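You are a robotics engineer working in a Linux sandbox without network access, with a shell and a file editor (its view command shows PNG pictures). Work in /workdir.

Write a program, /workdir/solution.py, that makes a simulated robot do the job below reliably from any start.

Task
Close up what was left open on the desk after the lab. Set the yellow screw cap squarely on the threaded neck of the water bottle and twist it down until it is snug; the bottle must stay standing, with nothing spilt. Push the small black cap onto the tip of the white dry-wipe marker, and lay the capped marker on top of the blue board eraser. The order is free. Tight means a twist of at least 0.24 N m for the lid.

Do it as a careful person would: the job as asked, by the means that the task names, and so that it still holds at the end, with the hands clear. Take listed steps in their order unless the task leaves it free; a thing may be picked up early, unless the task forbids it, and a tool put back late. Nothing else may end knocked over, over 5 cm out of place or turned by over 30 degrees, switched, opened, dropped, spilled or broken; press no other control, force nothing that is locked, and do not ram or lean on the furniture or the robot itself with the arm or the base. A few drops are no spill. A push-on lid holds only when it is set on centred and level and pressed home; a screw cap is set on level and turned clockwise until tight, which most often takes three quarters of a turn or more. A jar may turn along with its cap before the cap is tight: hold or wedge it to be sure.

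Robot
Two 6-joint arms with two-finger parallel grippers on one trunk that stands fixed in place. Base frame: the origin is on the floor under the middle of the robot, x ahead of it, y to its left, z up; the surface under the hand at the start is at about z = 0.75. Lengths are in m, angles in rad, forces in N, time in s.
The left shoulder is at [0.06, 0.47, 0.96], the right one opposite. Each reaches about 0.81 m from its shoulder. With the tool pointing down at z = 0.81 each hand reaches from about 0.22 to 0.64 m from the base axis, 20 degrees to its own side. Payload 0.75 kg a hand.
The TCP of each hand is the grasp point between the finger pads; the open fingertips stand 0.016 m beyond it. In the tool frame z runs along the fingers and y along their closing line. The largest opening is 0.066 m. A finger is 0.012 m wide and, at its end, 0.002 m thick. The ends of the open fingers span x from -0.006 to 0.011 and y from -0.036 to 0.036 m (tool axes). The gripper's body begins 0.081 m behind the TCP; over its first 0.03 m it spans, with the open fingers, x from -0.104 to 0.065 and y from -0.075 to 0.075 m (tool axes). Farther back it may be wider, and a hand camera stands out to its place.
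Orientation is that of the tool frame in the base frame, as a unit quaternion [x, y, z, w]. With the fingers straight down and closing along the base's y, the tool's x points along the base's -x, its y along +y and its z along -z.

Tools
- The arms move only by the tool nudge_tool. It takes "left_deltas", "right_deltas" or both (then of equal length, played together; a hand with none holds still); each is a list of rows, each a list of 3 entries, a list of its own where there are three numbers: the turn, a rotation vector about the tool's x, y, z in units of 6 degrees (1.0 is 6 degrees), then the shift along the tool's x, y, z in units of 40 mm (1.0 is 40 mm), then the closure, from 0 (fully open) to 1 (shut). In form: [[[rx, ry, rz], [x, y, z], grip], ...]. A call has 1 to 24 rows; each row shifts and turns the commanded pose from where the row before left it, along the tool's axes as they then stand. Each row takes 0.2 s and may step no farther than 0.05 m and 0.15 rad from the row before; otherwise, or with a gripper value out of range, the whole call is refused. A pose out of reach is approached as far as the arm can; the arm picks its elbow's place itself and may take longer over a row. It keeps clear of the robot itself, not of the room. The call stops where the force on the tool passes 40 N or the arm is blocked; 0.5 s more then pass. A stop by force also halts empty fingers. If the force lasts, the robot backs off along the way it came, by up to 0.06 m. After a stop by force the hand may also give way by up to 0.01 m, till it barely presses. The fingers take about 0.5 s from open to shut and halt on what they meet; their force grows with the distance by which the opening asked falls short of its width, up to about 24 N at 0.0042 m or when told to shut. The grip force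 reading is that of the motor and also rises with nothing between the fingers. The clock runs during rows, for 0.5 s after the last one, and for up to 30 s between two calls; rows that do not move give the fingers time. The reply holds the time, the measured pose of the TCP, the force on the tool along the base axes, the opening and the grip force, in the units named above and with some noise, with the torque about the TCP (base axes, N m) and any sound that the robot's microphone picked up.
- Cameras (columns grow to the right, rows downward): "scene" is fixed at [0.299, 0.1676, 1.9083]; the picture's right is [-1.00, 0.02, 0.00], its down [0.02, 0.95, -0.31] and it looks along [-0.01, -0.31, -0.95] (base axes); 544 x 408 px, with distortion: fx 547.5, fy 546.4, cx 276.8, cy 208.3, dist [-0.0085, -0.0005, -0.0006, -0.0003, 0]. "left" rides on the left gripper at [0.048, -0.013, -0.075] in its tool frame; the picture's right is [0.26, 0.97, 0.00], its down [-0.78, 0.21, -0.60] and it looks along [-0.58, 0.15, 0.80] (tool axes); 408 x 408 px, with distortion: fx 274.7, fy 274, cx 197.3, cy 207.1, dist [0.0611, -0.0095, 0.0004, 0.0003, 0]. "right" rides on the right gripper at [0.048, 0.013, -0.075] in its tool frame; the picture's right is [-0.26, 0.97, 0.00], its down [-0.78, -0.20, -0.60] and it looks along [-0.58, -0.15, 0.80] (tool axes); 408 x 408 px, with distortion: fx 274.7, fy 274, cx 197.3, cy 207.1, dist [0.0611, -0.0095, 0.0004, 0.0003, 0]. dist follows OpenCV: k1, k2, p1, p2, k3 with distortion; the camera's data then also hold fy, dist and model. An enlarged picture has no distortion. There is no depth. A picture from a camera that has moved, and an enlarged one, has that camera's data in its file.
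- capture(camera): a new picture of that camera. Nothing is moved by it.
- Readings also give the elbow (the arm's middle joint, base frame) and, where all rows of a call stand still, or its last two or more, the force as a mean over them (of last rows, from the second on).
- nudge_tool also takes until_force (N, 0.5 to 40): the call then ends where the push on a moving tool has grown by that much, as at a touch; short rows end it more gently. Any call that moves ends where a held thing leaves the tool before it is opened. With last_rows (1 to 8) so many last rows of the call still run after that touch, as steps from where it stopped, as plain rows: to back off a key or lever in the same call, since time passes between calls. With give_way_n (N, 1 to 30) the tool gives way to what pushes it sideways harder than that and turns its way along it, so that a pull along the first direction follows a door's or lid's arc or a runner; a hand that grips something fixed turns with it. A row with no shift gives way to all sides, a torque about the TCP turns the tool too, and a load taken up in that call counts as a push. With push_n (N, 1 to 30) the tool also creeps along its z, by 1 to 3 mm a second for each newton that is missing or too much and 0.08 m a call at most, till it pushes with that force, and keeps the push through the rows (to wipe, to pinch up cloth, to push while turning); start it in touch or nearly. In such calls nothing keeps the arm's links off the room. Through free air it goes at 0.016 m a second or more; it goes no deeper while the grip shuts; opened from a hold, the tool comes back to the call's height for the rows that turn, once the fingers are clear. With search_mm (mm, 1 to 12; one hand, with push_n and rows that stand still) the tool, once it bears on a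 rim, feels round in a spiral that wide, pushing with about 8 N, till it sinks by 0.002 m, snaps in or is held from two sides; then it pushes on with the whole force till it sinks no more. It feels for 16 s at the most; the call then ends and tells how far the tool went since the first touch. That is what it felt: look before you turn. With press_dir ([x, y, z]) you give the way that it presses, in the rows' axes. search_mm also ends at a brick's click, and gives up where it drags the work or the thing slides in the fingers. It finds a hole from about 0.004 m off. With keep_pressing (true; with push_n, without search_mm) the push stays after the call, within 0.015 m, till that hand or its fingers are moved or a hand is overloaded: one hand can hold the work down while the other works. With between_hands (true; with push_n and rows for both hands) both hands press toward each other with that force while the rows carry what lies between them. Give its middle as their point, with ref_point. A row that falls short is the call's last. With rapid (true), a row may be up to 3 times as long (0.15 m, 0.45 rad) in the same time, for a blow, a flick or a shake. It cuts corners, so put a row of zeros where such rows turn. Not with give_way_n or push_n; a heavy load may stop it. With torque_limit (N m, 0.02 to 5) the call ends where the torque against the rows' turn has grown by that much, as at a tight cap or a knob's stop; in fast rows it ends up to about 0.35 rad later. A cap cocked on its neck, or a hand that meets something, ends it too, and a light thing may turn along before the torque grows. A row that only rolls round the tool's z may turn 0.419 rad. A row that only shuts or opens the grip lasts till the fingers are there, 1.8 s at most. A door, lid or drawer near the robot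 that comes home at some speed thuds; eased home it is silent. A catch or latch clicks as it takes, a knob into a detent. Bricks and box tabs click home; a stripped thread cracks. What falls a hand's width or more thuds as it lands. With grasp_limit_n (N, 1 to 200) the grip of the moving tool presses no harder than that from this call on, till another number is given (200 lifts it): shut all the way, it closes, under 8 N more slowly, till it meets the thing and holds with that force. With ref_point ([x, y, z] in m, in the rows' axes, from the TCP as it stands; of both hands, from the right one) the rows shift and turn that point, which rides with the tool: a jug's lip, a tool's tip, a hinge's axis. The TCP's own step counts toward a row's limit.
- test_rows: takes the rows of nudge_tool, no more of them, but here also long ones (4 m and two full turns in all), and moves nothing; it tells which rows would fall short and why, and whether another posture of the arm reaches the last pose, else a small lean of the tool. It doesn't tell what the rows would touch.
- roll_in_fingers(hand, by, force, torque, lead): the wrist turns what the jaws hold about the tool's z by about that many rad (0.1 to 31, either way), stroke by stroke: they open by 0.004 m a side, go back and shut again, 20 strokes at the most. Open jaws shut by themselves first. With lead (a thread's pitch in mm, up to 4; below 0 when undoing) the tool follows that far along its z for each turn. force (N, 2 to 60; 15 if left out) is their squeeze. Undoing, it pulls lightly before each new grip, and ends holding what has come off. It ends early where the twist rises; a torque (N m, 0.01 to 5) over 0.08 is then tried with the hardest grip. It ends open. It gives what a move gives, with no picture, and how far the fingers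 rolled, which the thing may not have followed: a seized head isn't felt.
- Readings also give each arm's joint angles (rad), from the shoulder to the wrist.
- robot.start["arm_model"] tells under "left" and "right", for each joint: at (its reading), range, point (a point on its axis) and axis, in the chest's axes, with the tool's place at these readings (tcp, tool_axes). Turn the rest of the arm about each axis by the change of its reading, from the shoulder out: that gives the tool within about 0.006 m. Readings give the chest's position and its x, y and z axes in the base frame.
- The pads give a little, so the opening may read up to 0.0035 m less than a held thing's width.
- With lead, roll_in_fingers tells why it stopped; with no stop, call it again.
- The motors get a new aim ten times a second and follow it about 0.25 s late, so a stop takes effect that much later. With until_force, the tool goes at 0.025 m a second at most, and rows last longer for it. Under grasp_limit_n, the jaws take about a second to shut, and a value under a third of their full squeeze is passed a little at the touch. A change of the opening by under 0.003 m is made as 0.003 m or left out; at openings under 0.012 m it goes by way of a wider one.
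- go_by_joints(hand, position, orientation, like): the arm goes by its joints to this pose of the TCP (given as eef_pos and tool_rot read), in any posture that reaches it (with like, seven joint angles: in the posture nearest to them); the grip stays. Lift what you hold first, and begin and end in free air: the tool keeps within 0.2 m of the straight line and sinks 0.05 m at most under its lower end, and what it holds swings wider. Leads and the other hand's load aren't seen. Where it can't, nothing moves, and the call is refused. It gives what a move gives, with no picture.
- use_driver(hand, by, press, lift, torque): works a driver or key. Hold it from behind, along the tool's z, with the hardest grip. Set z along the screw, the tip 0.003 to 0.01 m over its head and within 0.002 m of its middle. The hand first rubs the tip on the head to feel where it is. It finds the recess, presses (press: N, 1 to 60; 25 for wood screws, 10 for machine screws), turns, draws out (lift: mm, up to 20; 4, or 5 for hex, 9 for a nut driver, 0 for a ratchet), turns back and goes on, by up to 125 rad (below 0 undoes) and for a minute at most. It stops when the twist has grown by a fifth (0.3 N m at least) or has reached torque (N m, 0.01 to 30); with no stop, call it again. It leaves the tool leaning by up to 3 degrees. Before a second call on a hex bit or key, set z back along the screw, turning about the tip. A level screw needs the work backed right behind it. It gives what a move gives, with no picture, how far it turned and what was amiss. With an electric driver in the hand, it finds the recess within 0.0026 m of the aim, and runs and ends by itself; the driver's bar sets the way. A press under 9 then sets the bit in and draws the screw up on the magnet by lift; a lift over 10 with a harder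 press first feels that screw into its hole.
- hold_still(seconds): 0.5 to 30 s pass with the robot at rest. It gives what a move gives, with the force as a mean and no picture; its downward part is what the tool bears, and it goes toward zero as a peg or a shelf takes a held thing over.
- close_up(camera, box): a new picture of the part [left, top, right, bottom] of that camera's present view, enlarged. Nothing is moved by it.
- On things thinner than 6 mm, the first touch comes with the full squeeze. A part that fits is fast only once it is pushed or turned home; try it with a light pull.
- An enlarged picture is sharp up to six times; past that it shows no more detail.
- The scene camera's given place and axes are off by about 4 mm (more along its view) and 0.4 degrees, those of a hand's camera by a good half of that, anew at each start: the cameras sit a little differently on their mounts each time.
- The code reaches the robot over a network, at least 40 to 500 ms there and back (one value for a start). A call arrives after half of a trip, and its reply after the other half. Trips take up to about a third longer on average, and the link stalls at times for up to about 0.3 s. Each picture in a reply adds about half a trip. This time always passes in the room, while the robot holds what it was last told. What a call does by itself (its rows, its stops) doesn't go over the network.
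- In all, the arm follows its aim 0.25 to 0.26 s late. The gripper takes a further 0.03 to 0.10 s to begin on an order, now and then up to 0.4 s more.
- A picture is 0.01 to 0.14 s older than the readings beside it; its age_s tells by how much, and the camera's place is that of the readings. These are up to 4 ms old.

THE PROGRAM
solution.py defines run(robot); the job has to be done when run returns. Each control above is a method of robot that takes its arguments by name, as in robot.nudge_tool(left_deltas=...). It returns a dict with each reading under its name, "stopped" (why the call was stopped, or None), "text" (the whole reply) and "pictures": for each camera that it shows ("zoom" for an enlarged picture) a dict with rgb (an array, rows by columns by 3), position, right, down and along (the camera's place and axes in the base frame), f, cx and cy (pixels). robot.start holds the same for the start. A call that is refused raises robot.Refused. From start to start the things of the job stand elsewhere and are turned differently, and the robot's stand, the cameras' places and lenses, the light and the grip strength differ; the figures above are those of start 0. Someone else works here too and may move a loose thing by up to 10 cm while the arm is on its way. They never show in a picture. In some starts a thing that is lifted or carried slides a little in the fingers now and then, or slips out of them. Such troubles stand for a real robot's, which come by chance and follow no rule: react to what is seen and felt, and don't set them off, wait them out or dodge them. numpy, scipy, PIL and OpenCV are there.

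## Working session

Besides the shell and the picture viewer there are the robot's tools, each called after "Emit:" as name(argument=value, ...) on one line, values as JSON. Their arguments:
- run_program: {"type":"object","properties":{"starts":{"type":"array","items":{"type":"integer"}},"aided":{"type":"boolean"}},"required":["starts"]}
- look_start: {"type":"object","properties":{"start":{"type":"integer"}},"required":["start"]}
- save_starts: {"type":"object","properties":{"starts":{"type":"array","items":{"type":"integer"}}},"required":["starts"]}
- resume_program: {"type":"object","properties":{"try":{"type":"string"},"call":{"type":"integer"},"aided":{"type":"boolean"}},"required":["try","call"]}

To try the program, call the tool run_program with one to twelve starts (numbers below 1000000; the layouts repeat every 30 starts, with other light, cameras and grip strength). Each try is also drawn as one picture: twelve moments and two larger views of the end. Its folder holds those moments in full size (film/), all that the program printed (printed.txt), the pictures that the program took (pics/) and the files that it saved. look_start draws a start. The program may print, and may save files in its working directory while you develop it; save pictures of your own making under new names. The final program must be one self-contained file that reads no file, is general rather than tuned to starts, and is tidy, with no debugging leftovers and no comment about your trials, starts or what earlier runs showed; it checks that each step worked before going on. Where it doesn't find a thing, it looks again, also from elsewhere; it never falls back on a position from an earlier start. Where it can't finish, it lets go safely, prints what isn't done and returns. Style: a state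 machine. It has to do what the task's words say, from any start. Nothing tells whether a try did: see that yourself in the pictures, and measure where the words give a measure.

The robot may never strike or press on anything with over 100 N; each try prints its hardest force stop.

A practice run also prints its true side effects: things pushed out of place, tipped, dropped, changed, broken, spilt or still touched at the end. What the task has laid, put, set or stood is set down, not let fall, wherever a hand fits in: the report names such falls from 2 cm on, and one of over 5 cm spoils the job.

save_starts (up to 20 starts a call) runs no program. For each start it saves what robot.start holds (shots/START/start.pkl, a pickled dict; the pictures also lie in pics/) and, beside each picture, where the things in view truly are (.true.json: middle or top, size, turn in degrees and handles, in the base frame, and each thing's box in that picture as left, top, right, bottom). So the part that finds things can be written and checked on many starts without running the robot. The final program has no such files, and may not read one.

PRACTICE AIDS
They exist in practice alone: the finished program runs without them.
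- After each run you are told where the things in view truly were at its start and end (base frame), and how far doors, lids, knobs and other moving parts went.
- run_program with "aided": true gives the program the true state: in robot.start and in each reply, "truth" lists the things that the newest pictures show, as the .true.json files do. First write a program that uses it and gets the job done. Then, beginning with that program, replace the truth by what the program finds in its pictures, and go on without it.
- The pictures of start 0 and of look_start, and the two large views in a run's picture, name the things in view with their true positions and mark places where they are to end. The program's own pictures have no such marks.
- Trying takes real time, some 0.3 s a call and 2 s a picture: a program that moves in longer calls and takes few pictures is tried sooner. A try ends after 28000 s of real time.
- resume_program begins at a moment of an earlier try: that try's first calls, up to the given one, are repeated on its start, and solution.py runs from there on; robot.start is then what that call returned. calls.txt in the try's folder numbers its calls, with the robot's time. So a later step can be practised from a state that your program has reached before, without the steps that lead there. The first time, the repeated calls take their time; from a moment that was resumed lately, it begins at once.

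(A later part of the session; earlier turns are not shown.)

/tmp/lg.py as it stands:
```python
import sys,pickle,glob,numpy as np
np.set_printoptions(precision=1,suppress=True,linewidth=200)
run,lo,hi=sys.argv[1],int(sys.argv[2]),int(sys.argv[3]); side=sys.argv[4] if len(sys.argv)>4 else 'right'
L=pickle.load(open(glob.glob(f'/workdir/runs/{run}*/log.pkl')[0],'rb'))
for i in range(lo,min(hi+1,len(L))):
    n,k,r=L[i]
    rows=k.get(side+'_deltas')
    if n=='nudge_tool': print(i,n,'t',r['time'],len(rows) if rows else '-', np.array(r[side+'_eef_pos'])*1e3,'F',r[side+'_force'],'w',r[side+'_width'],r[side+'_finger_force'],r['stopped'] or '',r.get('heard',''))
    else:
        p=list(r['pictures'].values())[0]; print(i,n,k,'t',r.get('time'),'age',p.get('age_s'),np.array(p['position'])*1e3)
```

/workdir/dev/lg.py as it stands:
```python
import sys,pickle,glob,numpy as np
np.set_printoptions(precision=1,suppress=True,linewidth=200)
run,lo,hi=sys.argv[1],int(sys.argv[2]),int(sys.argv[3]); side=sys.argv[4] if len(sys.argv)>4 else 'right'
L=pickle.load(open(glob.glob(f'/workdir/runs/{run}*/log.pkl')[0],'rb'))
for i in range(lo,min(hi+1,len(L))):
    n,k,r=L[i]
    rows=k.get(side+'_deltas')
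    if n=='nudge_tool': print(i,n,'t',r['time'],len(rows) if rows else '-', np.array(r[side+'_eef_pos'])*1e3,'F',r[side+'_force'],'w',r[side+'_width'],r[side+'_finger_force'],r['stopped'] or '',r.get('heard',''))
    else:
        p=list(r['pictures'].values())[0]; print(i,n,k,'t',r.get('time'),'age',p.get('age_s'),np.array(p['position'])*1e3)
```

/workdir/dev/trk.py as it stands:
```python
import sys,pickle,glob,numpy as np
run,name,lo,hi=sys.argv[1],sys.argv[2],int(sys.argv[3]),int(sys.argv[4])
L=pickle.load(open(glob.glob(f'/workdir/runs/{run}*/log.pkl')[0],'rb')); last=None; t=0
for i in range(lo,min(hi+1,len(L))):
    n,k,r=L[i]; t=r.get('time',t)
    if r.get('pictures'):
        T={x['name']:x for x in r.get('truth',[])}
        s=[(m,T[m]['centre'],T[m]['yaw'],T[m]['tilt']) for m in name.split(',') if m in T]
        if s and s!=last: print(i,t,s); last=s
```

View /workdir/runs/032_start79/film.png

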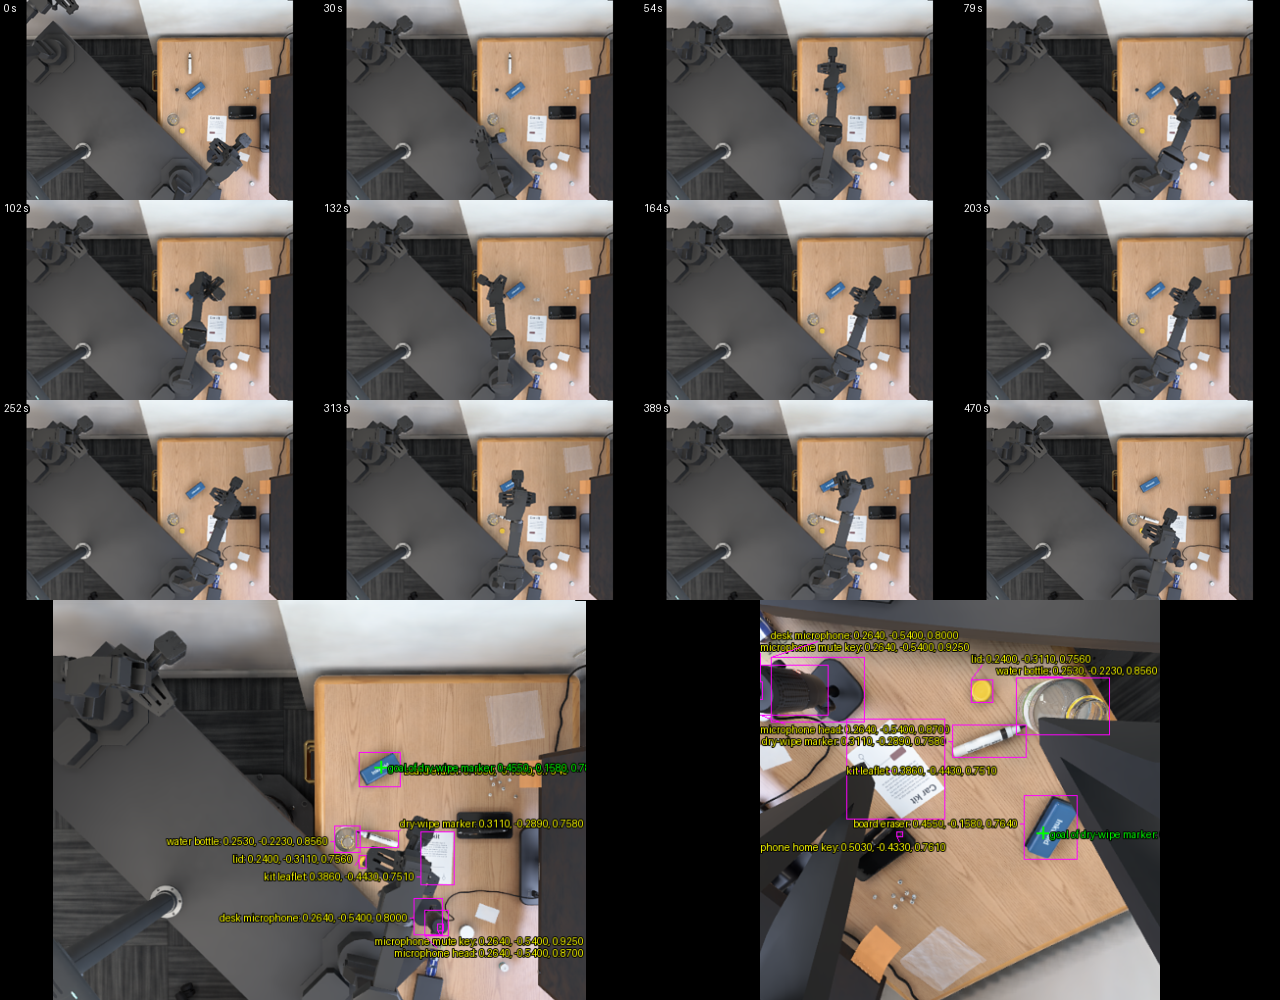

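```bash
cd /workdir/dev; python trk.py 032_start79 "marker cap,dry-wipe marker" 80 275; cat t_c.py; python t_c.py 032_start79:97,101,107,111,113,115,144,146,179,181,221,223; python lg.py 032_start79 115 143
```

```text
87 113.8 [('marker cap', [0.383, -0.128, 0.767], -45.0, 0), ('dry-wipe marker', [0.494, -0.318, 0.811], -154.0, 0)]
107 136.0 [('marker cap', [0.383, -0.128, 0.81], -48.0, 0), ('dry-wipe marker', [0.494, -0.318, 0.811], -154.0, 0)]
109 139.6 [('marker cap', [0.495, -0.319, 0.918], -139.0, 2), ('dry-wipe marker', [0.494, -0.318, 0.811], -154.0, 0)]
111 139.6 [('marker cap', [0.495, -0.319, 0.918], -139.0, 1), ('dry-wipe marker', [0.494, -0.318, 0.811], -154.0, 0)]
113 141.8 [('marker cap', [0.496, -0.319, 0.902], -139.0, 1), ('dry-wipe marker', [0.494, -0.318, 0.811], -154.0, 0)]
144 172.9 [('marker cap', [0.497, -0.319, 0.901], -139.0, 3), ('dry-wipe marker', [0.495, -0.318, 0.811], -154.0, 1)]
145 172.9 [('marker cap', [0.497, -0.319, 0.901], -139.0, 3), ('dry-wipe marker', [0.494, -0.319, 0.811], -154.0, 1)]
146 172.9 [('marker cap', [0.497, -0.319, 0.901], -139.0, 3), ('dry-wipe marker', [0.494, -0.318, 0.811], -154.0, 0)]
179 207.8 [('marker cap', [0.497, -0.319, 0.901], -139.0, 2), ('dry-wipe marker', [0.494, -0.318, 0.811], -154.0, 0)]
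180 207.8 [('marker cap', [0.497, -0.319, 0.901], -139.0, 2), ('dry-wipe marker', [0.495, -0.318, 0.811], -154.0, 0)]
181 207.8 [('marker cap', [0.497, -0.319, 0.902], -139.0, 2), ('dry-wipe marker', [0.494, -0.318, 0.811], -154.0, 0)]
221 249.5 [('marker cap', [0.496, -0.318, 0.901], -139.0, 2), ('dry-wipe marker', [0.494, -0.318, 0.811], -154.0, 0)]
266 295.6 [('marker cap', [0.392, -0.132, 0.819], -116.0, 35), ('dry-wipe marker', [0.42, -0.178, 0.783], -137.0, 64)]
272 304.8 [('dry-wipe marker', [0.311, -0.289, 0.758], 27.0, 90)]
from h import *
# usage: t_c.py RUN:call,call ...
ims=[]
for a in sys.argv[1:]:
    run,calls=a.split(':'); calls=[int(c) for c in calls.split(',')]
    for c in cases(run):
        if c['call'] in calls and c['shape']:
            v=c['views'][0]; sh=SHAPES[c['shape']]; f=c['fit']
            ims.append(ov.overlay(v,sh.parts,f.pose,380,.3,f"{run} {c['call']} {f.in_sight:.2f} {f.agreed:.2f}"))
ov.sheet(ims,min(4,len(ims)))
115 close_up {'camera': 'right', 'box': [96, 0, 297, 201]} t None age 0.046 [ 452.3 -317.3  991.5]
116 nudge_tool t 143.9 4 [ 502.6 -314.8  910.8] F [18.9, 6.5, 0.2] w 0.0176 27.7  
117 nudge_tool t 145.1 3 [ 502.3 -314.6  910.4] F [0.6, 0.1, 5.7] w 0.0176 27.9  
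118 nudge_tool t 146.1 2 [ 502.1 -314.6  910. ] F [6.3, 2.5, 0.0] w 0.0176 28.5  
119 nudge_tool t 147.1 2 [ 500.3 -315.8  906.3] F [11.1, 2.4, 3.4] w 0.0176 28.0  
120 nudge_tool t 148.3 3 [ 499.1 -315.8  897.4] F [-0.3, 0.3, 5.0] w 0.0176 28.1  
121 nudge_tool t 149.3 2 [ 499.3 -315.6  896. ] F [7.6, 2.3, 2.0] w 0.0176 28.3  
122 nudge_tool t 150.3 2 [ 499.9 -314.4  894.1] F [12.3, 4.9, 2.3] w 0.0176 27.7  
123 nudge_tool t 151.3 2 [ 500.2 -314.7  893.8] F [10.6, 4.1, 1.2] w 0.0176 27.9  
124 nudge_tool t 152.5 3 [ 500.3 -315.4  892.9] F [-7.6, -2.6, 9.9] w 0.0176 28.1  
125 nudge_tool t 153.7 3 [ 500.4 -315.4  892.9] F [-7.6, -1.9, 9.5] w 0.0176 28.4  
126 nudge_tool t 154.8 2 [ 499.4 -315.8  893.3] F [10.0, 3.7, 3.4] w 0.0176 27.8  
127 nudge_tool t 155.8 2 [ 499.7 -316.   893.3] F [4.6, 1.6, 0.8] w 0.0176 27.7  
128 nudge_tool t 157.0 3 [ 500.4 -315.7  892.2] F [-14.8, -4.5, 9.0] w 0.0176 28.0  
129 nudge_tool t 157.9 2 [ 500.4 -315.4  892.5] F [0.8, 1.2, -2.6] w 0.0176 27.8  
130 nudge_tool t 158.9 2 [ 500.1 -315.4  892.6] F [-1.1, -1.3, -3.4] w 0.0176 28.5  
131 nudge_tool t 159.9 2 [ 500.  -315.6  892.8] F [-0.3, -0.3, -1.4] w 0.0176 27.7  
132 nudge_tool t 160.9 2 [ 499.8 -315.4  893.3] F [-8.9, -3.3, -5.2] w 0.0176 27.7  
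133 nudge_tool t 161.9 2 [ 500.1 -314.7  893.7] F [-1.9, -1.8, -2.9] w 0.0176 28.1  
134 nudge_tool t 162.9 2 [ 500.3 -314.6  894. ] F [-1.1, -1.4, -2.2] w 0.0176 27.9  
135 nudge_tool t 164.1 3 [ 501.1 -314.1  892.3] F [-7.9, -3.3, 7.8] w 0.0176 28.0  
136 nudge_tool t 165.1 2 [ 501.  -313.9  892.5] F [4.3, 1.8, 0.4] w 0.0176 27.8  
137 nudge_tool t 166.1 2 [ 500.7 -314.3  892.5] F [3.9, 1.1, -0.6] w 0.0176 28.0  
138 nudge_tool t 167.1 2 [ 500.4 -314.5  892.6] F [10.3, 2.8, 0.4] w 0.0176 28.0  
139 nudge_tool t 168.1 2 [ 499.7 -314.6  892.7] F [16.3, 5.3, 4.8] w 0.0176 28.0  
140 nudge_tool t 169.1 2 [ 499.6 -314.7  892.7] F [14.6, 5.0, 2.8] w 0.0176 28.2  
141 nudge_tool t 170.1 2 [ 499.4 -314.9  892.7] F [16.5, 5.6, 3.3] w 0.0176 28.0  
142 nudge_tool t 171.3 3 [ 499.3 -316.2  892.5] F [3.3, 1.1, 12.5] w 0.0176 27.8  
143 nudge_tool t 172.9 5 [ 500.8 -316.2  916.5] F [-1.1, -0.8, -9.4] w 0.0176 27.9  
```

View /workdir/dev/o.png

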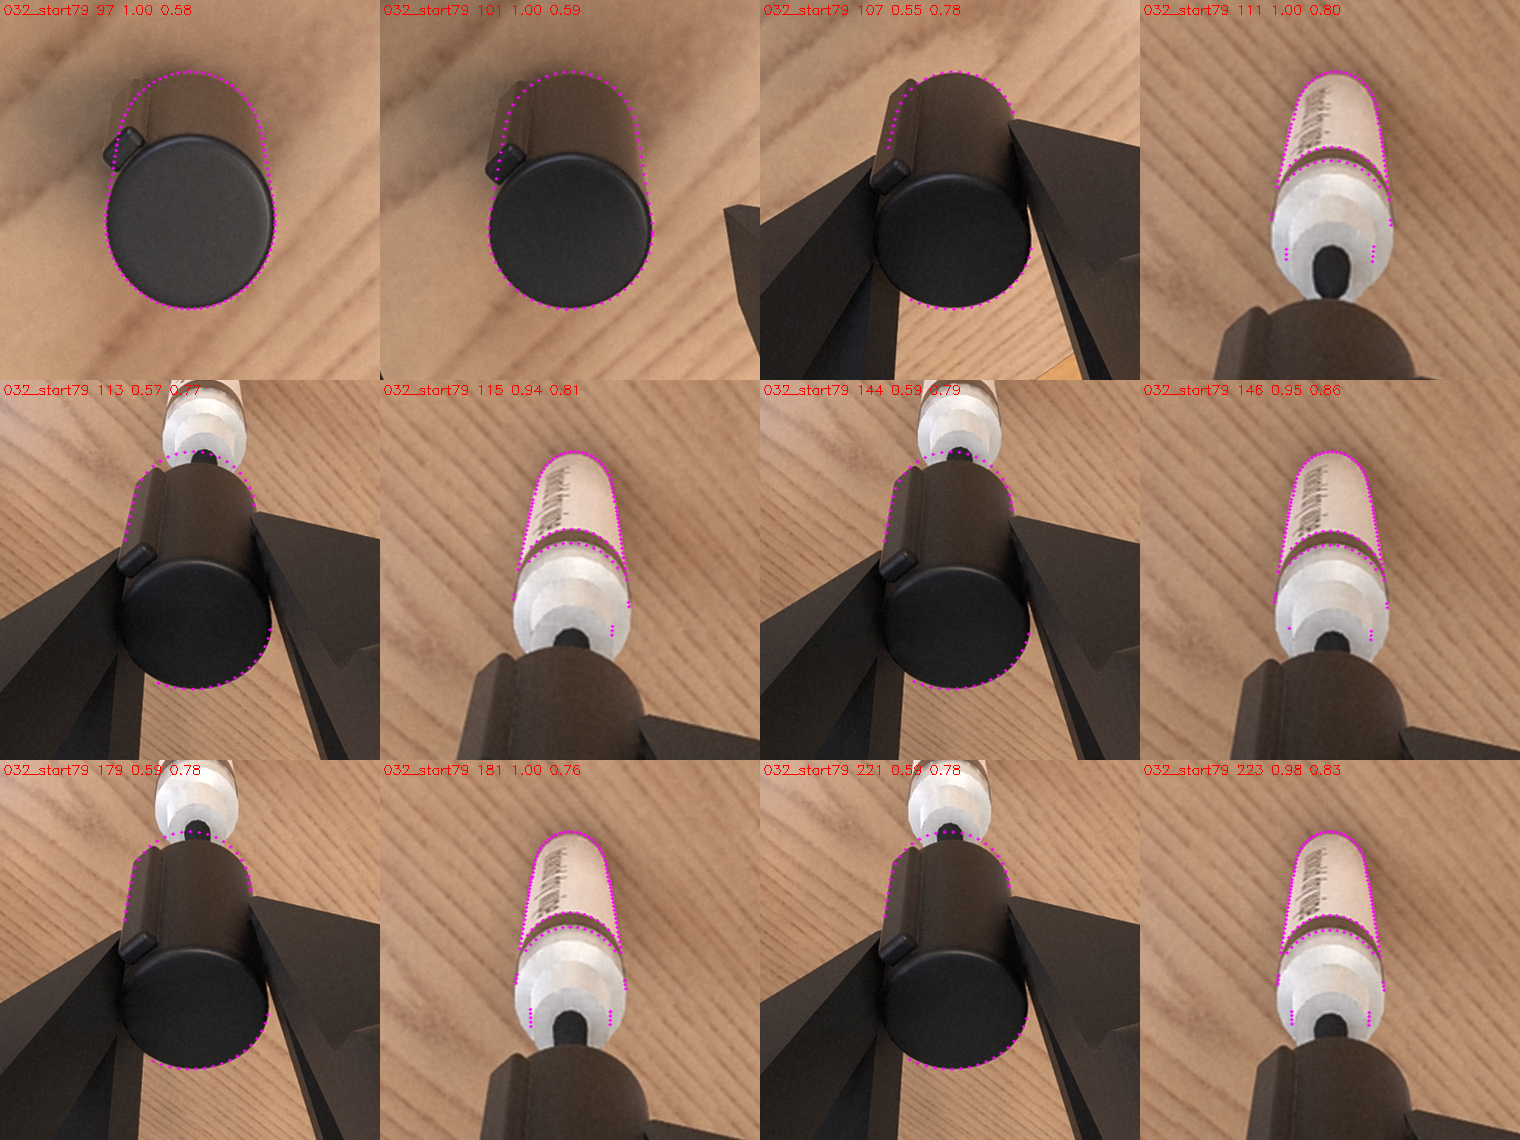

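```bash
cd /workdir; cat src/b_vision.py; cat dev/t_i.py
```

```text
# ------------------------------------------------------------------ pictures

class View:
    """An undistorted picture with the pose of its camera."""

    def __init__(self, picture):
        self.K = np.array([[picture["f"], 0, picture["cx"]],
                           [0, picture.get("fy", picture["f"]), picture["cy"]], [0, 0, 1.0]])
        self.rgb = np.ascontiguousarray(picture["rgb"])
        self.size = self.rgb.shape[1::-1]
        if "dist" in picture:
            maps = cv2.initUndistortRectifyMap(self.K, np.array(picture["dist"], float), None,
                                               self.K, self.size, cv2.CV_32FC1)
            self.rgb = cv2.remap(self.rgb, *maps, cv2.INTER_CUBIC)
        axes = np.array([picture["right"], picture["down"], picture["along"]]).T
        self.pose = Pose(picture["position"], Rotation.from_matrix(axes).as_matrix())
        self.hidden = np.zeros(self.size[::-1], bool)
        wood = self.rgb[is_wood(self.rgb)]
        self.wood = np.median(wood, 0) if len(wood) > 500 else np.array([190.0, 145.0, 105.0])

    def project(self, points):
        d = self.pose.local(points) @ self.K.T
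        return d[..., :2] / np.maximum(d[..., 2:], 1e-4)

    def rays(self, pixels):
        pixels = np.asarray(pixels, float)
        straight = np.concatenate([pixels, np.ones_like(pixels[..., :1])], -1)
        return straight @ np.linalg.inv(self.K).T @ self.pose.R.T

    def on_level(self, pixels, z=DESK_Z):
        d = self.rays(pixels)
        return self.pose.p + d * (z - self.pose.p[2]) / np.minimum(d[..., 2:], -1e-6)

    def homography(self, z=DESK_Z):
        x, y, height = self.pose.p
        return self.K @ self.pose.R.T @ np.array([[1, 0, -x], [0, 1, -y], [0, 0, z - height]])

    def pixels(self):
        return np.stack(np.meshgrid(np.arange(self.size[0]), np.arange(self.size[1])), -1)

    def pixel_size(self, point):
        return np.maximum(self.pose.local(point)[..., 2], 0.01) / self.K[0, 0]

    def shows(self, points, margin=3):
        u = np.round(self.project(np.atleast_2d(points))).astype(int)
        inside = np.all((u >= margin) & (u < np.array(self.size) - margin), -1)
        inside[inside] = ~self.hidden[u[inside, 1], u[inside, 0]]
        return inside

    def colours(self, points):
        pixels = self.project(points).astype(np.float32)
        return cv2.remap(self.rgb, pixels[None, :, 0], pixels[None, :, 1], cv2.INTER_LINEAR)[0].astype(np.float32)

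    def hide(self, points, margin):
        """Marks the outline of a convex part as hiding what lies behind it."""
        points = points[self.pose.local(points)[:, 2] > 5 * MM]
        if len(points) >= 3:
            hull = cv2.convexHull(np.clip(self.project(points), -2e4, 2e4).astype(np.int32))
            mask = cv2.fillConvexPoly(np.zeros(self.hidden.shape, np.uint8), hull, 1)
            self.hidden = self.hidden | grow(mask, 2 * margin + 1)


def shrink(mask, n):
    return cv2.erode(mask.astype(np.uint8), np.ones((n, n), np.uint8), borderValue=0) > 0


def grow(mask, n):
    return cv2.dilate(mask.astype(np.uint8), np.ones((n, n), np.uint8)) > 0


def blur(image, sigma, mask=None):
    if mask is None:
        return cv2.GaussianBlur(image, (0, 0), sigma)
    weight = mask.astype(np.float32)
    return blur(image * weight, sigma) / (blur(weight, sigma) + 1e-4)


def channels(rgb):
    return np.moveaxis(np.asarray(rgb, np.float32), -1, 0)


def is_wood(rgb):
    r, g, b = channels(blur(rgb, 1.0))
    return (r > 60) & (r - b > 0.13 * r) & (r > 1.04 * g) & (b > 0.3 * r)


def lightness(rgb):
    return np.log(np.maximum(np.asarray(rgb, np.float32) @ np.float32([0.2, 0.45, 0.35]), 0) + 10)


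def grain(shade, mask):
    detail = blur(shade, 0.8, mask) - blur(shade, 4.0, mask)
    contrast = np.sqrt(blur(detail * detail, 12, mask) + 0.004 ** 2)
    return np.clip(detail / contrast, -2.5, 2.5) * mask


class DeskMap:
    """The desk top's wood grain seen from above. It tells where a hand camera truly is."""

    CELL, ORIGIN, SIZE = 0.5 * MM, np.array([0.05, -0.7]), (1800, 2000)

    def __init__(self):
        self.to_metres = np.array([[self.CELL, 0, self.ORIGIN[0]],
                                   [0, self.CELL, self.ORIGIN[1]], [0, 0, 1]])
        self.shade = np.zeros(self.SIZE[::-1], np.float32)
        self.wood = np.zeros(self.SIZE[::-1], bool)

    def add(self, view):
        """Fills in the wood that this view shows and the map lacks."""
        warp = view.homography() @ self.to_metres
        rays = view.rays(view.pixels())
        sharp = (DESK_Z - view.pose.p[2]) / np.minimum(rays[..., 2], -1e-6) < 1.6 * MM * view.K[0, 0]
        usable = shrink(is_wood(view.rgb) & ~view.hidden & sharp, 5).astype(np.uint8)
        wood = cv2.warpPerspective(usable, warp, self.SIZE, flags=cv2.WARP_INVERSE_MAP) > 0
        shade = cv2.warpPerspective(lightness(view.rgb), warp, self.SIZE,
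                                    flags=cv2.INTER_CUBIC | cv2.WARP_INVERSE_MAP)
        coarse = blur(shade[::4, ::4].copy(), 5, wood[::4, ::4])
        new = wood & ~self.wood
        self.shade[new] = (shade - cv2.resize(coarse, self.SIZE))[new]
        self.wood |= wood

    def expected(self, view):
        """The grain as this view should show it, and where it is known."""
        warp = view.homography() @ self.to_metres
        triple = np.array([[3, 0, 1], [0, 3, 1], [0, 0, 1.0]])
        large = cv2.warpPerspective(self.shade, triple @ warp, (3 * view.size[0], 3 * view.size[1]))
        shade = cv2.resize(large, view.size, interpolation=cv2.INTER_AREA)
        known = cv2.warpPerspective(self.wood.astype(np.uint8), warp, view.size,
                                    flags=cv2.INTER_NEAREST) > 0
        rays = view.rays(view.pixels())
        known &= rays[..., 2] < -0.25 * np.linalg.norm(rays, axis=-1)
        return grain(shade, known), known

    def match_patches(self, view, seen, wood, reach, half=18, step=14):
        """Moves the view's pose to where most patches of grain agree; gives their number."""
        expected = np.pad(self.expected(view)[0], reach)
        cover = cv2.blur(wood.astype(np.float32), (2 * half + 1,) * 2)
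        pairs = []
        for y in range(half, view.size[1] - half, step):
            for x in range(half, view.size[0] - half, step):
                if cover[y, x] < 0.85:
                    continue
                patch = seen[y - half:y + half + 1, x - half:x + half + 1]
                window = expected[y - half:y + half + 2 * reach + 1, x - half:x + half + 2 * reach + 1]
                score = cv2.matchTemplate(window, patch, cv2.TM_CCORR) / ((patch * patch).sum() + 1)
                row, column = np.unravel_index(score.argmax(), score.shape)
                if score[row, column] > 0.35:
                    pairs.append((x, y, x + column - reach, y + row - reach))
        if len(pairs) < 12:
            return 0
        pairs = np.array(pairs, float)
        pixels, points = pairs[:, :2].copy(), view.on_level(pairs[:, 2:])
        found, _, _, agreeing = cv2.solvePnPRansac(
            points, pixels, view.K, None, iterationsCount=1500, reprojectionError=2.0,
            confidence=0.9999, flags=cv2.SOLVEPNP_AP3P)
        if not found or len(agreeing) < 10:
            return 0
        pixels, points, start = pixels[agreeing.ravel()], points[agreeing.ravel()], view.pose

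        def misfit(x):
            view.pose = start.moved(x[:3], x[3:])
            return np.r_[(view.project(points) - pixels).ravel(), x[:3] / 0.01, x[3:] / 0.05]

        misfit(least_squares(misfit, np.zeros(6)).x)
        return len(agreeing)

    def align(self, view, seen, wood):
        """Polishes the view's pose pixel by pixel; gives the share that matches and the pose's covariance."""
        local = view.rays(view.pixels()) @ view.pose.R
        seen_slope = np.gradient(seen)
        for _ in range(8):
            expected, known = self.expected(view)
            use = shrink(known & wood, 3)
            if use.sum() < 5000:
                break
            likeness = blur(expected * seen, 8, use) / np.sqrt(
                blur(expected ** 2, 8, use) * blur(seen ** 2, 8, use) + 1e-6)
            x, y = local[use, 0], local[use, 1]
            nearness = local[use] @ view.pose.R[2] / (DESK_Z - view.pose.p[2])
            zero = np.zeros_like(x)
            across = np.stack([nearness, zero, -x * nearness, -x * y, 1 + x * x, -y], -1)
            along = np.stack([zero, nearness, -y * nearness, -1 - y * y, x * y, x], -1)
            first, second = (view.K[0, 0] * (gx[use, None] * across + gy[use, None] * along)
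                             for gy, gx in (np.gradient(expected), seen_slope))
            weight = np.clip(likeness[use, None], 0, 1) ** 3
            normal = (first * weight).T @ second
            normal = (normal + normal.T) / 2
            if np.linalg.eigvalsh(normal)[0] <= 0:
                break
            step = np.linalg.solve(normal, ((first + second) / 2 * weight).T @ (seen - expected)[use])
            view.pose = view.pose.moved(view.pose.R @ step[:3], view.pose.R @ step[3:])
            if step @ normal @ step < 2:
                good, axes = likeness[use] > 0.6, np.kron(np.eye(2), view.pose.R)
                return good.mean() * (good.sum() > 4000), 10 * axes @ np.linalg.inv(normal) @ axes.T
        return 0.0, None

    def locate(self, view):
        """Corrects the view's pose in place; gives its covariance, or None and leaves the pose."""
        wood = shrink(is_wood(view.rgb) & ~view.hidden, 7)
        seen, guess = grain(lightness(view.rgb), wood), view.pose
        matches = [(0.45, None, guess)]
        for reaches in ((6,), (45, 6)):
            view.pose = guess
            if all(self.match_patches(view, seen, wood, reach) for reach in reaches):
                matches.append((*self.align(view, seen, wood), view.pose))
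            if matches[-1][0] > 0.7:
                break
        _, covariance, view.pose = max(matches, key=lambda match: match[0])
        return covariance


# ----------------------------------------------------------- fitting outlines

def yellowness(rgb):
    r, g, b = channels(rgb)
    return (np.minimum(r, 1.25 * g) - b - 1.5 * np.maximum(r - 1.25 * g, 0)) / (r + b + 30)


def redness(rgb):
    r, _, b = channels(rgb)
    return (r - b) / (r + b + 30)


def whiteness(rgb):
    return 0.5 * np.log(np.maximum(channels(rgb)[2], 0) + 10) - 2 * np.abs(redness(rgb))


def blackness(rgb):
    return -0.5 * np.log(np.maximum(channels(rgb)[0], 0) + 15)


def yellow_edge(inner, outer):
    return yellowness(inner) - yellowness(outer)


def black_edge(inner, outer):
    return blackness(inner) - blackness(outer)


def grey_edge(inner, outer):
    return redness(outer) - redness(inner)


def white_edge(inner, outer):
    """White plastic in the shade may be duller than what lies behind it; so any change of colour counts a little."""
    r, g, b = channels(np.log(np.maximum(inner, 0) + 10) - np.log(np.maximum(outer, 0) + 10))
    change = np.sqrt((0.6 * g) ** 2 + (0.7 * (r - b)) ** 2 + (1.5 * (r + b - 2 * g)) ** 2)
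    pale = np.clip((whiteness(inner) - 1.5) / 0.3, 0, 1)
    return np.maximum(whiteness(inner) - whiteness(outer), pale * np.minimum(1.5 * change, 0.12 + 0.4 * change))


def ring(radius, z, n=48):
    a = np.linspace(0, 2 * np.pi, n, endpoint=False)
    return np.stack([radius * np.cos(a), radius * np.sin(a), np.full(n, z)], -1)


def turned(*profile):
    """Points on a round body about z, from (radius, z) pairs in millimetres."""
    return np.vstack([ring(r * MM, z * MM) for r, z in profile])


class Outline:
    """The outline of a convex body, where the edge's `score` is `least` or more; `keep` picks a part of it."""

    def __init__(self, body, score, least, keep=None):
        self.body, self.score, self.least, self.keep = body, score, least, keep

    def edges(self, view, pose):
        """Points of the body that lie on the edge in this view, with the edge's normals."""
        pixels = view.project(pose.place(self.body))
        order = cv2.convexHull(pixels.astype(np.float32), returnPoints=False).ravel()
        order = np.r_[order, order[0]]
        sides = np.diff(pixels[order], axis=0)
        lengths = np.linalg.norm(sides, axis=1) + 1e-9
        ends = np.cumsum(lengths)
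        at = np.linspace(0, ends[-1], int(np.clip(ends[-1] / 2.5, 24, 220)), endpoint=False)
        side = np.searchsorted(ends, at, side="right")
        share = (1 - (ends[side] - at) / lengths[side])[:, None]
        points = self.body[order[side]] * (1 - share) + self.body[order[side + 1]] * share
        normals = np.stack([sides[side, 1], -sides[side, 0]], -1) / lengths[side, None]
        outward = np.sum(normals * (pixels[order[side]] - pixels.mean(0)), 1) > 0
        kept = slice(None) if self.keep is None else self.keep(points, pose.local(view.pose.p))
        return points[kept], np.where(outward[:, None], normals, -normals)[kept]


class Border:
    """A line around a round body, with the outer side of its edge along z (`way` 1) or against it (-1)."""

    def __init__(self, radius, z, way, score, least):
        self.body, self.way, self.score, self.least = turned((radius, z)), way, score, least

    def edges(self, view, pose):
        eye = pose.local(view.pose.p) - self.body
        outward = self.body * [1, 1, 0] / self.body[0, 0]
        points = self.body[np.sum(eye * outward, 1) > 0.45 * np.linalg.norm(eye[:, :2], axis=1)]
        pixels, around, along = (view.project(pose.place(points + step))
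                                 for step in (0, 0.01 * np.cross(UP, points), self.way * 0.1 * MM * UP))
        normals = (around - pixels)[:, ::-1] * [1, -1]
        normals *= np.sign(np.sum(normals * (along - pixels), 1, keepdims=True))
        return points, normals / (np.linalg.norm(normals, axis=1, keepdims=True) + 1e-9)


def find_edges(view, pixels, normals, score, reach, least):
    """How far along each normal the edge lies; NaN where none shows."""
    steps = np.arange(-2 * reach - 7, 2 * reach + 8) / 2
    at = (pixels[:, None] + normals[:, None] * steps[:, None]).astype(np.float32)
    colours = cv2.remap(view.rgb.astype(np.float32), at[..., 0], at[..., 1], cv2.INTER_LINEAR)
    blocked = cv2.remap(view.hidden.astype(np.uint8), at[..., 0], at[..., 1], cv2.INTER_NEAREST,
                        borderValue=1)
    fall = score((colours[:, 2:-12] + colours[:, 4:-10]) / 2, (colours[:, 10:-4] + colours[:, 12:-2]) / 2)
    fall[grow_along(blocked, 9)[:, 7:-7]] = 0
    best = np.argmax(fall * np.exp(-0.5 * (steps[7:-7] / (1.2 * reach + 1)) ** 2), axis=1)
    rows = np.arange(len(best))
    window = colours[rows[:, None], best[:, None] + np.arange(1, 14)]
    inner, outer = window[:, :2].mean(1), window[:, -2:].mean(1)
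    contrast = inner - outer
    share = np.einsum("nkc,nc->nk", window - outer[:, None], contrast) / (
        np.sum(contrast ** 2, 1, keepdims=True) + 1)
    offset = steps[best + 7] + (np.clip(share, 0, 1).sum(1) - 6.5) / 2
    return np.where(fall[rows, best] > least, offset, np.nan)


def grow_along(mask, n):
    return cv2.dilate(mask.astype(np.uint8), np.ones((1, n), np.uint8)) > 0


class Fit:
    """A fitted pose, the share of the outline in sight, and the share of that which agreed."""

    def __init__(self, pose, in_sight=0.0, agreed=0.0):
        self.pose, self.in_sight, self.agreed = pose, in_sight, agreed

    def holds(self, in_sight=0.5, agreed=0.6):
        return self.in_sight >= in_sight and self.agreed >= agreed


def fit_outline(views, parts, pose_of, spread, search):
    """Fits the pose `pose_of(x)` so that the parts' edges lie on edges in the views.

    `spread` tells how far each x may be from zero and `search` how far, in metres, an edge may
    be from its place. Blur and light make outlines swell or shrink a little; that is fitted too.
    Neighbouring edge points err alike, so the spread is given more weight against them.
    """
    spread = np.r_[spread, 0.3 * MM]
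    x = np.zeros(len(spread))
    for search_share in (1.0, 0.5, 0.25, 0.0, 0.0):
        pose, found, total, in_sight = pose_of(x[:-1]), [], 0, 0
        for view in views:
            if view.pose.local(pose.p)[2] < 0.02:
                continue
            size = view.pixel_size(pose.p)
            reach = int(np.clip(search * search_share / size, 2, 40))
            for part in parts:
                points, normals = part.edges(view, pose)
                total += len(points)
                shown = view.shows(pose.place(points)) if len(points) else np.zeros(0, bool)
                if not shown.any():
                    continue
                points, normals = points[shown], normals[shown]
                pixels = view.project(pose.place(points))
                swelling = isinstance(part, Outline) / view.pixel_size(pose.place(points))
                pixels = pixels + normals * x[-1] * swelling[:, None]
                offset = find_edges(view, pixels, normals, part.score, reach, part.least)
                ok = ~np.isnan(offset)
                in_sight += len(points)
                found.append((view, points[ok], normals[ok], pixels[ok] + normals[ok] * offset[ok, None],
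                              swelling[ok], max(0.5, 0.25 * MM / size)))
        if sum(len(entry[1]) for entry in found) < 8:
            return Fit(pose)

        def distances(y):
            placed = pose_of(y[:-1])
            return np.concatenate([(np.sum((v.project(placed.place(p)) - e) * n, 1) + y[-1] * s) / noise
                                   for v, p, n, e, s, noise in found])

        softness = 1 + 6 * search_share

        def misfit(y):
            d = distances(y)
            return np.r_[np.sign(d) * softness * np.sqrt(np.log1p((d / softness) ** 2)), 6 * y / spread]

        x = least_squares(misfit, x, x_scale=spread, max_nfev=25).x
    return Fit(pose_of(x[:-1]), in_sight / total, np.sum(np.abs(distances(x)) < 2.2) / in_sight)


from h import *
for run in sys.argv[1:]:
  n=0
  for c in cases(run):
    if c['kind'] in('sight_in_hand','fit_in_hand'):
        n+=1
        if c['fit'].holds(.25,.5): continue
        sh=SHAPES[c['shape']]; tool=c['tool']; out=[]
        for s in (0,5,10,15):
            g=tool.inverse()@c['guess'].moved(-s*MM*UP)
            f=fit_in_hand(c['views'][0],sh,tool,g,SLIDE_DOWN if is_bottle(sh) else ANY_SLIDE)
            out.append('%.2f/%.2f dz %.1f'%(f.in_sight,f.agreed,(f.pose.p-c['guess'].p)[2]*1e3))
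        print(run,c['call'],c['shape'],out)
```

```bash
cd /workdir; awk '/== steady_bottle call 416/,/== survey call 482/' runs/032_start76/out.txt | grep -v "0.00 0.00" | cut -c1-200 | head -80; cd dev; python trk.py 032_start76 "water bottle,board eraser,lid,dry-wipe marker" 240 482 | tail -30 | cut -c1-260
```

```text
== steady_bottle call 416 t 672.4 real 757
      look 419 right True [-0.45 -0.14 -0.2 ] [-0.04  0.06 -0.02]
      fit 420 fit_resting [0.41 0.3  0.  ] [ 0.  0. -0.] 1.00 0.98
      fit 426 seat_camera [ 3.6  -1.64 -0.39] [ 0.  0. -0.] 1.00 0.86
      look 426 left True [-2.91 -1.96 -5.95] [ 1.34  0.63 -1.31]
      look 430 left True [ 0.94  0.19 -0.52] [ 0.09  0.06 -0.  ]
      look 433 left True [ 0.13 -0.65 -0.21] [-0.02  0.09  0.02]
      look 434 right True [-2.4 -0.4  3.2] [0.04 0.06 0.08]
      fit 435 fit_resting [0.09 0.21 0.  ] [ 0.  0. -0.] 1.00 0.98
      settle True in 4 440 err [ 0.59 -0.49  0.03] [-0.12  0.13  0.26] F [-13.2, 13.1, 5.1] T [0.18, -0.02, 0.38] w 0.066
      grip 441 0.0514 31.9
      look 442 right True [-0.19 -0.14  0.93] [ 0.06 -0.07 -0.03]
      fit 443 fit_resting [ 0.03 -0.5   0.  ] [0. 0. 0.] 1.00 0.97
== set_lid_on call 443 t 717.5 real 801
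      look 448 right True [0.34 0.35 0.07] [ 0.01  0.03 -0.  ]
      fit 449 fit_resting [-0.35  0.11  0.  ] [0. 0. 0.] 1.00 0.94
      look 452 right True [-0.3   0.18 -0.27] [-0.01  0.04 -0.01]
      fit 453 fit_resting [0.13 0.08 0.  ] [ 0.  0. -0.] 1.00 0.95
      settle True in 2 456 err [ 0.04 -0.25  0.14] [-0.18 -0.04 -0.13] F [1.3, 2.4, 5.4] T [-0.06, 0.08, -0.11] w 0.0462
      grip 457 0.0304 32.6
      fit 459 fit_in_hand [ 0.25 -0.23 -2.88] [-0.02 -0.49 -0.  ] 0.75 1.00
      in hand True moved [0.18 0.22 2.88] [-0.02  0.49  0.  ] middle [ 241.79 -309.49  801.06] tilt 0.8 az 164
      truth screw cap [0.241, -0.312, 0.8] yaw -48.0 tilt 1 [0.793, 0.806] 
      ! 461 stopped in row 8 (right hand): the held thing left the tool; the commanded pose is now the measured one ['heard: thud', 'stopped in row 8 (right hand): the held thing left the tool; the co
set_lid_on: the right arm was stopped: stopped in row 8 (right hand): the held thing left the tool; the commanded pose is now the measured one
== recover call 461 t 749.9 real 845
== survey call 471 t 772.2 real 865
      look 474 right True [ 0.62  0.05 -0.35] [-0.01  0.04 -0.08]
      look 476 right True [-0.14  0.16 -0.25] [ 0.   -0.02 -0.04]
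      look 478 right True [0.32 0.06 0.03] [ 0.07 -0.02 -0.01]
      look 480 right True [-0.29  0.45 -0.47] [ 0.16  0.1  -0.06]
      platform 0.18167823370663244
      found bottle [ 428.78 -131.38  856.5 ] tilt 0.0 az 0
      found eraser [ 314.46 -191.6   764.  ] tilt 0.0 az 0
      found screw cap [ 379.63 -151.92  765.7 ] tilt 90.0 az 40
      found marker [ 332.72 -182.48  786.5 ] tilt 90.0 az 52
      found marker cap None
      look 481 right True [-0.23 -0.09 -0.1 ] [-0.03  0.06 -0.02]
      fit 482 fit_resting [ 1.16 -1.02  0.  ] [0.   0.   5.56] 0.56 0.67
decide: there is no room to go on
== recover call 482 t 795.4 real 893
== survey call 482 t 795.4 real 893
275 461.4 [('water bottle', [0.452, -0.281, 0.857], 24.0, 0), ('board eraser', [0.314, -0.194, 0.764], 53.0, 0), ('lid', [0.24, -0.311, 0.756], -45.0, 0), ('dry-wipe marker', [0.323, -0.183, 0.835], -37.0, 90)]
281 474.6 [('water bottle', [0.452, -0.281, 0.857], 24.0, 0), ('board eraser', [0.314, -0.194, 0.764], 53.0, 0), ('lid', [0.24, -0.311, 0.756], -45.0, 0), ('dry-wipe marker', [0.321, -0.183, 0.787], -36.0, 89)]
304 506.0 [('water bottle', [0.453, -0.282, 0.857], 24.0, 0), ('board eraser', [0.314, -0.194, 0.764], 53.0, 0), ('lid', [0.24, -0.311, 0.756], -45.0, 0), ('dry-wipe marker', [0.321, -0.183, 0.787], -36.0, 89)]
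306 508.2 [('water bottle', [0.451, -0.283, 0.865], 24.0, 1), ('board eraser', [0.314, -0.194, 0.764], 53.0, 0), ('lid', [0.24, -0.311, 0.756], -45.0, 0), ('dry-wipe marker', [0.321, -0.183, 0.787], -36.0, 89)]
307 508.2 [('water bottle', [0.452, -0.283, 0.865], 24.0, 0), ('board eraser', [0.314, -0.194, 0.764], 53.0, 0), ('lid', [0.24, -0.311, 0.756], -45.0, 0), ('dry-wipe marker', [0.321, -0.183, 0.787], -36.0, 89)]
309 511.2 [('water bottle', [0.447, -0.274, 0.865], 24.0, 1), ('board eraser', [0.314, -0.194, 0.764], 53.0, 0), ('lid', [0.24, -0.311, 0.756], -45.0, 0), ('dry-wipe marker', [0.321, -0.183, 0.787], -36.0, 89)]
311 513.4 [('water bottle', [0.446, -0.264, 0.865], 24.0, 1), ('board eraser', [0.314, -0.194, 0.764], 53.0, 0), ('lid', [0.24, -0.311, 0.756], -45.0, 0), ('dry-wipe marker', [0.321, -0.183, 0.787], -36.0, 89)]
313 515.5 [('water bottle', [0.445, -0.252, 0.865], 24.0, 1), ('board eraser', [0.314, -0.194, 0.764], 53.0, 0), ('lid', [0.24, -0.311, 0.756], -45.0, 0), ('dry-wipe marker', [0.321, -0.183, 0.787], -36.0, 89)]
315 517.7 [('water bottle', [0.443, -0.242, 0.865], 24.0, 1), ('board eraser', [0.314, -0.194, 0.764], 53.0, 0), ('lid', [0.24, -0.311, 0.756], -45.0, 0), ('dry-wipe marker', [0.321, -0.183, 0.787], -36.0, 89)]
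317 519.9 [('water bottle', [0.44, -0.235, 0.857], 25.0, 1), ('board eraser', [0.314, -0.194, 0.764], 53.0, 0), ('lid', [0.24, -0.311, 0.756], -45.0, 0), ('dry-wipe marker', [0.321, -0.183, 0.787], -36.0, 89)]
319 522.3 [('water bottle', [0.441, -0.235, 0.857], 25.0, 1), ('board eraser', [0.314, -0.194, 0.764], 53.0, 0), ('lid', [0.24, -0.311, 0.756], -45.0, 0), ('dry-wipe marker', [0.321, -0.183, 0.787], -36.0, 89)]
338 555.2 [('water bottle', [0.442, -0.237, 0.856], 26.0, 0), ('board eraser', [0.314, -0.194, 0.764], 53.0, 0), ('lid', [0.24, -0.311, 0.756], -45.0, 0), ('dry-wipe marker', [0.321, -0.183, 0.787], -36.0, 89)]
372 621.5 [('water bottle', [0.442, -0.236, 0.857], 26.0, 0), ('board eraser', [0.314, -0.194, 0.764], 53.0, 0), ('lid', [0.24, -0.311, 0.756], -45.0, 0), ('dry-wipe marker', [0.321, -0.183, 0.787], -36.0, 89)]
374 623.6 [('water bottle', [0.44, -0.238, 0.862], 27.0, 1), ('board eraser', [0.314, -0.194, 0.764], 53.0, 0), ('lid', [0.24, -0.311, 0.756], -45.0, 0), ('dry-wipe marker', [0.321, -0.183, 0.787], -36.0, 89)]
375 623.6 [('water bottle', [0.44, -0.238, 0.863], 27.0, 1), ('board eraser', [0.314, -0.194, 0.764], 53.0, 0), ('lid', [0.24, -0.311, 0.756], -45.0, 0), ('dry-wipe marker', [0.321, -0.183, 0.787], -36.0, 89)]
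377 626.5 [('water bottle', [0.438, -0.23, 0.866], 27.0, 1), ('board eraser', [0.314, -0.194, 0.764], 53.0, 0), ('lid', [0.24, -0.311, 0.756], -45.0, 0), ('dry-wipe marker', [0.321, -0.183, 0.787], -36.0, 89)]
379 628.7 [('water bottle', [0.436, -0.219, 0.865], 27.0, 1), ('board eraser', [0.314, -0.194, 0.764], 53.0, 0), ('lid', [0.24, -0.311, 0.756], -45.0, 0), ('dry-wipe marker', [0.321, -0.183, 0.787], -36.0, 89)]
381 631.0 [('water bottle', [0.435, -0.206, 0.865], 27.0, 1), ('board eraser', [0.314, -0.194, 0.764], 53.0, 0), ('lid', [0.24, -0.311, 0.756], -45.0, 0), ('dry-wipe marker', [0.321, -0.183, 0.787], -36.0, 89)]
383 633.2 [('water bottle', [0.436, -0.194, 0.865], 27.0, 1), ('board eraser', [0.314, -0.194, 0.764], 53.0, 0), ('lid', [0.24, -0.311, 0.756], -45.0, 0), ('dry-wipe marker', [0.321, -0.183, 0.787], -36.0, 89)]
385 635.4 [('water bottle', [0.434, -0.185, 0.866], 27.0, 1), ('board eraser', [0.314, -0.194, 0.764], 53.0, 0), ('lid', [0.24, -0.311, 0.756], -45.0, 0), ('dry-wipe marker', [0.321, -0.183, 0.787], -36.0, 89)]
387 637.5 [('water bottle', [0.432, -0.174, 0.866], 27.0, 1), ('board eraser', [0.314, -0.194, 0.764], 53.0, 0), ('lid', [0.24, -0.311, 0.756], -45.0, 0), ('dry-wipe marker', [0.321, -0.183, 0.787], -36.0, 89)]
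389 639.6 [('water bottle', [0.431, -0.163, 0.866], 27.0, 1), ('board eraser', [0.314, -0.194, 0.764], 53.0, 0), ('lid', [0.24, -0.311, 0.756], -45.0, 0), ('dry-wipe marker', [0.321, -0.183, 0.787], -36.0, 89)]
391 641.8 [('water bottle', [0.43, -0.153, 0.865], 27.0, 1), ('board eraser', [0.314, -0.194, 0.764], 53.0, 0), ('lid', [0.24, -0.311, 0.756], -45.0, 0), ('dry-wipe marker', [0.321, -0.183, 0.787], -36.0, 89)]
393 644.0 [('water bottle', [0.43, -0.142, 0.866], 27.0, 0), ('board eraser', [0.314, -0.194, 0.764], 53.0, 0), ('lid', [0.24, -0.311, 0.756], -45.0, 0), ('dry-wipe marker', [0.321, -0.183, 0.787], -36.0, 89)]
395 646.1 [('water bottle', [0.429, -0.132, 0.866], 27.0, 0), ('board eraser', [0.314, -0.194, 0.764], 53.0, 0), ('lid', [0.24, -0.311, 0.756], -45.0, 0), ('dry-wipe marker', [0.321, -0.183, 0.787], -36.0, 89)]
397 648.3 [('water bottle', [0.43, -0.13, 0.865], 27.0, 1), ('board eraser', [0.314, -0.194, 0.764], 53.0, 0), ('lid', [0.24, -0.311, 0.756], -45.0, 0), ('dry-wipe marker', [0.321, -0.183, 0.787], -36.0, 89)]
414 672.4 [('water bottle', [0.427, -0.132, 0.856], 27.0, 0), ('board eraser', [0.314, -0.194, 0.764], 53.0, 0), ('lid', [0.24, -0.311, 0.756], -45.0, 0), ('dry-wipe marker', [0.321, -0.183, 0.787], -36.0, 89)]
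442 717.5 [('water bottle', [0.427, -0.132, 0.857], 27.0, 0), ('board eraser', [0.314, -0.194, 0.764], 53.0, 0), ('lid', [0.24, -0.311, 0.756], -45.0, 0), ('dry-wipe marker', [0.321, -0.183, 0.787], -36.0, 89)]
459 743.4 [('water bottle', [0.427, -0.133, 0.857], 27.0, 0), ('board eraser', [0.314, -0.194, 0.764], 53.0, 0), ('lid', [0.241, -0.312, 0.8], -48.0, 1), ('dry-wipe marker', [0.321, -0.183, 0.787], -36.0, 89)]
474 780.4 [('water bottle', [0.427, -0.132, 0.856], 27.0, 0), ('board eraser', [0.313, -0.193, 0.764], 53.0, 0), ('lid', [0.377, -0.155, 0.766], 141.0, 90), ('dry-wipe marker', [0.329, -0.188, 0.787], 126.0, 90)]
```

View /workdir/runs/032_start76/film.png

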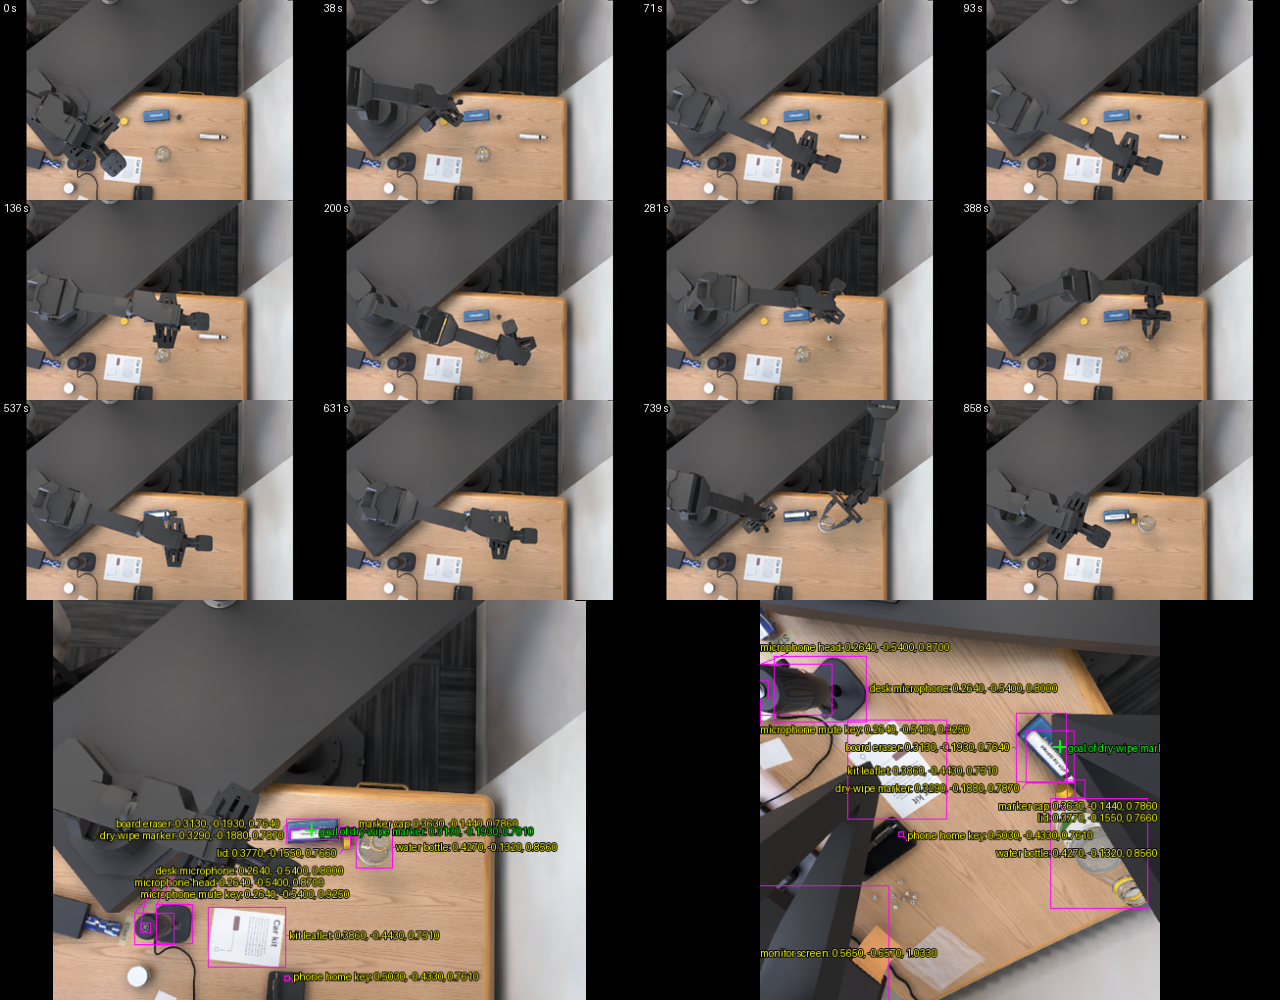

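```bash
cd /workdir; cat > solution.py <<'EOF'
def run(robot):
    def go(rows, tag):
        r = robot.nudge_tool(left_deltas=rows)
        print(tag, r["left_eef_pos"], r["left_tool_rot"], r["stopped"], [l for l in r["text"].split("\n") if "reach" in l or "command" in l])
    still = [[[0, 0, 0], [0, 0, 0], 0]] * 2
    go(still, "start")
    go([[[0, 0, 0], [0, 0, -1], 0]] * 10 + still, "up 0.4")
    go(still, "still")
    go([[[0, 0, 0], [0, 0, 1], 0]] * 10 + still, "down 0.4")
    go(still, "still")
    go([[[0, 0, 1.3], [0, 0, 0], 0]] * 22 + still, "roll")
    go([[[0, 0, 1.3], [0, 0, 0], 0]] * 6 + still, "roll more")
    go(still, "still")
    go([[[0, 0, -1.3], [0, 0, 0], 0]] * 6 + still, "roll back")
    go([[[0, 0, -1.3], [0, 0, 0], 0]] * 22 + still, "roll back")
EOF
```

```text
(no output)
```

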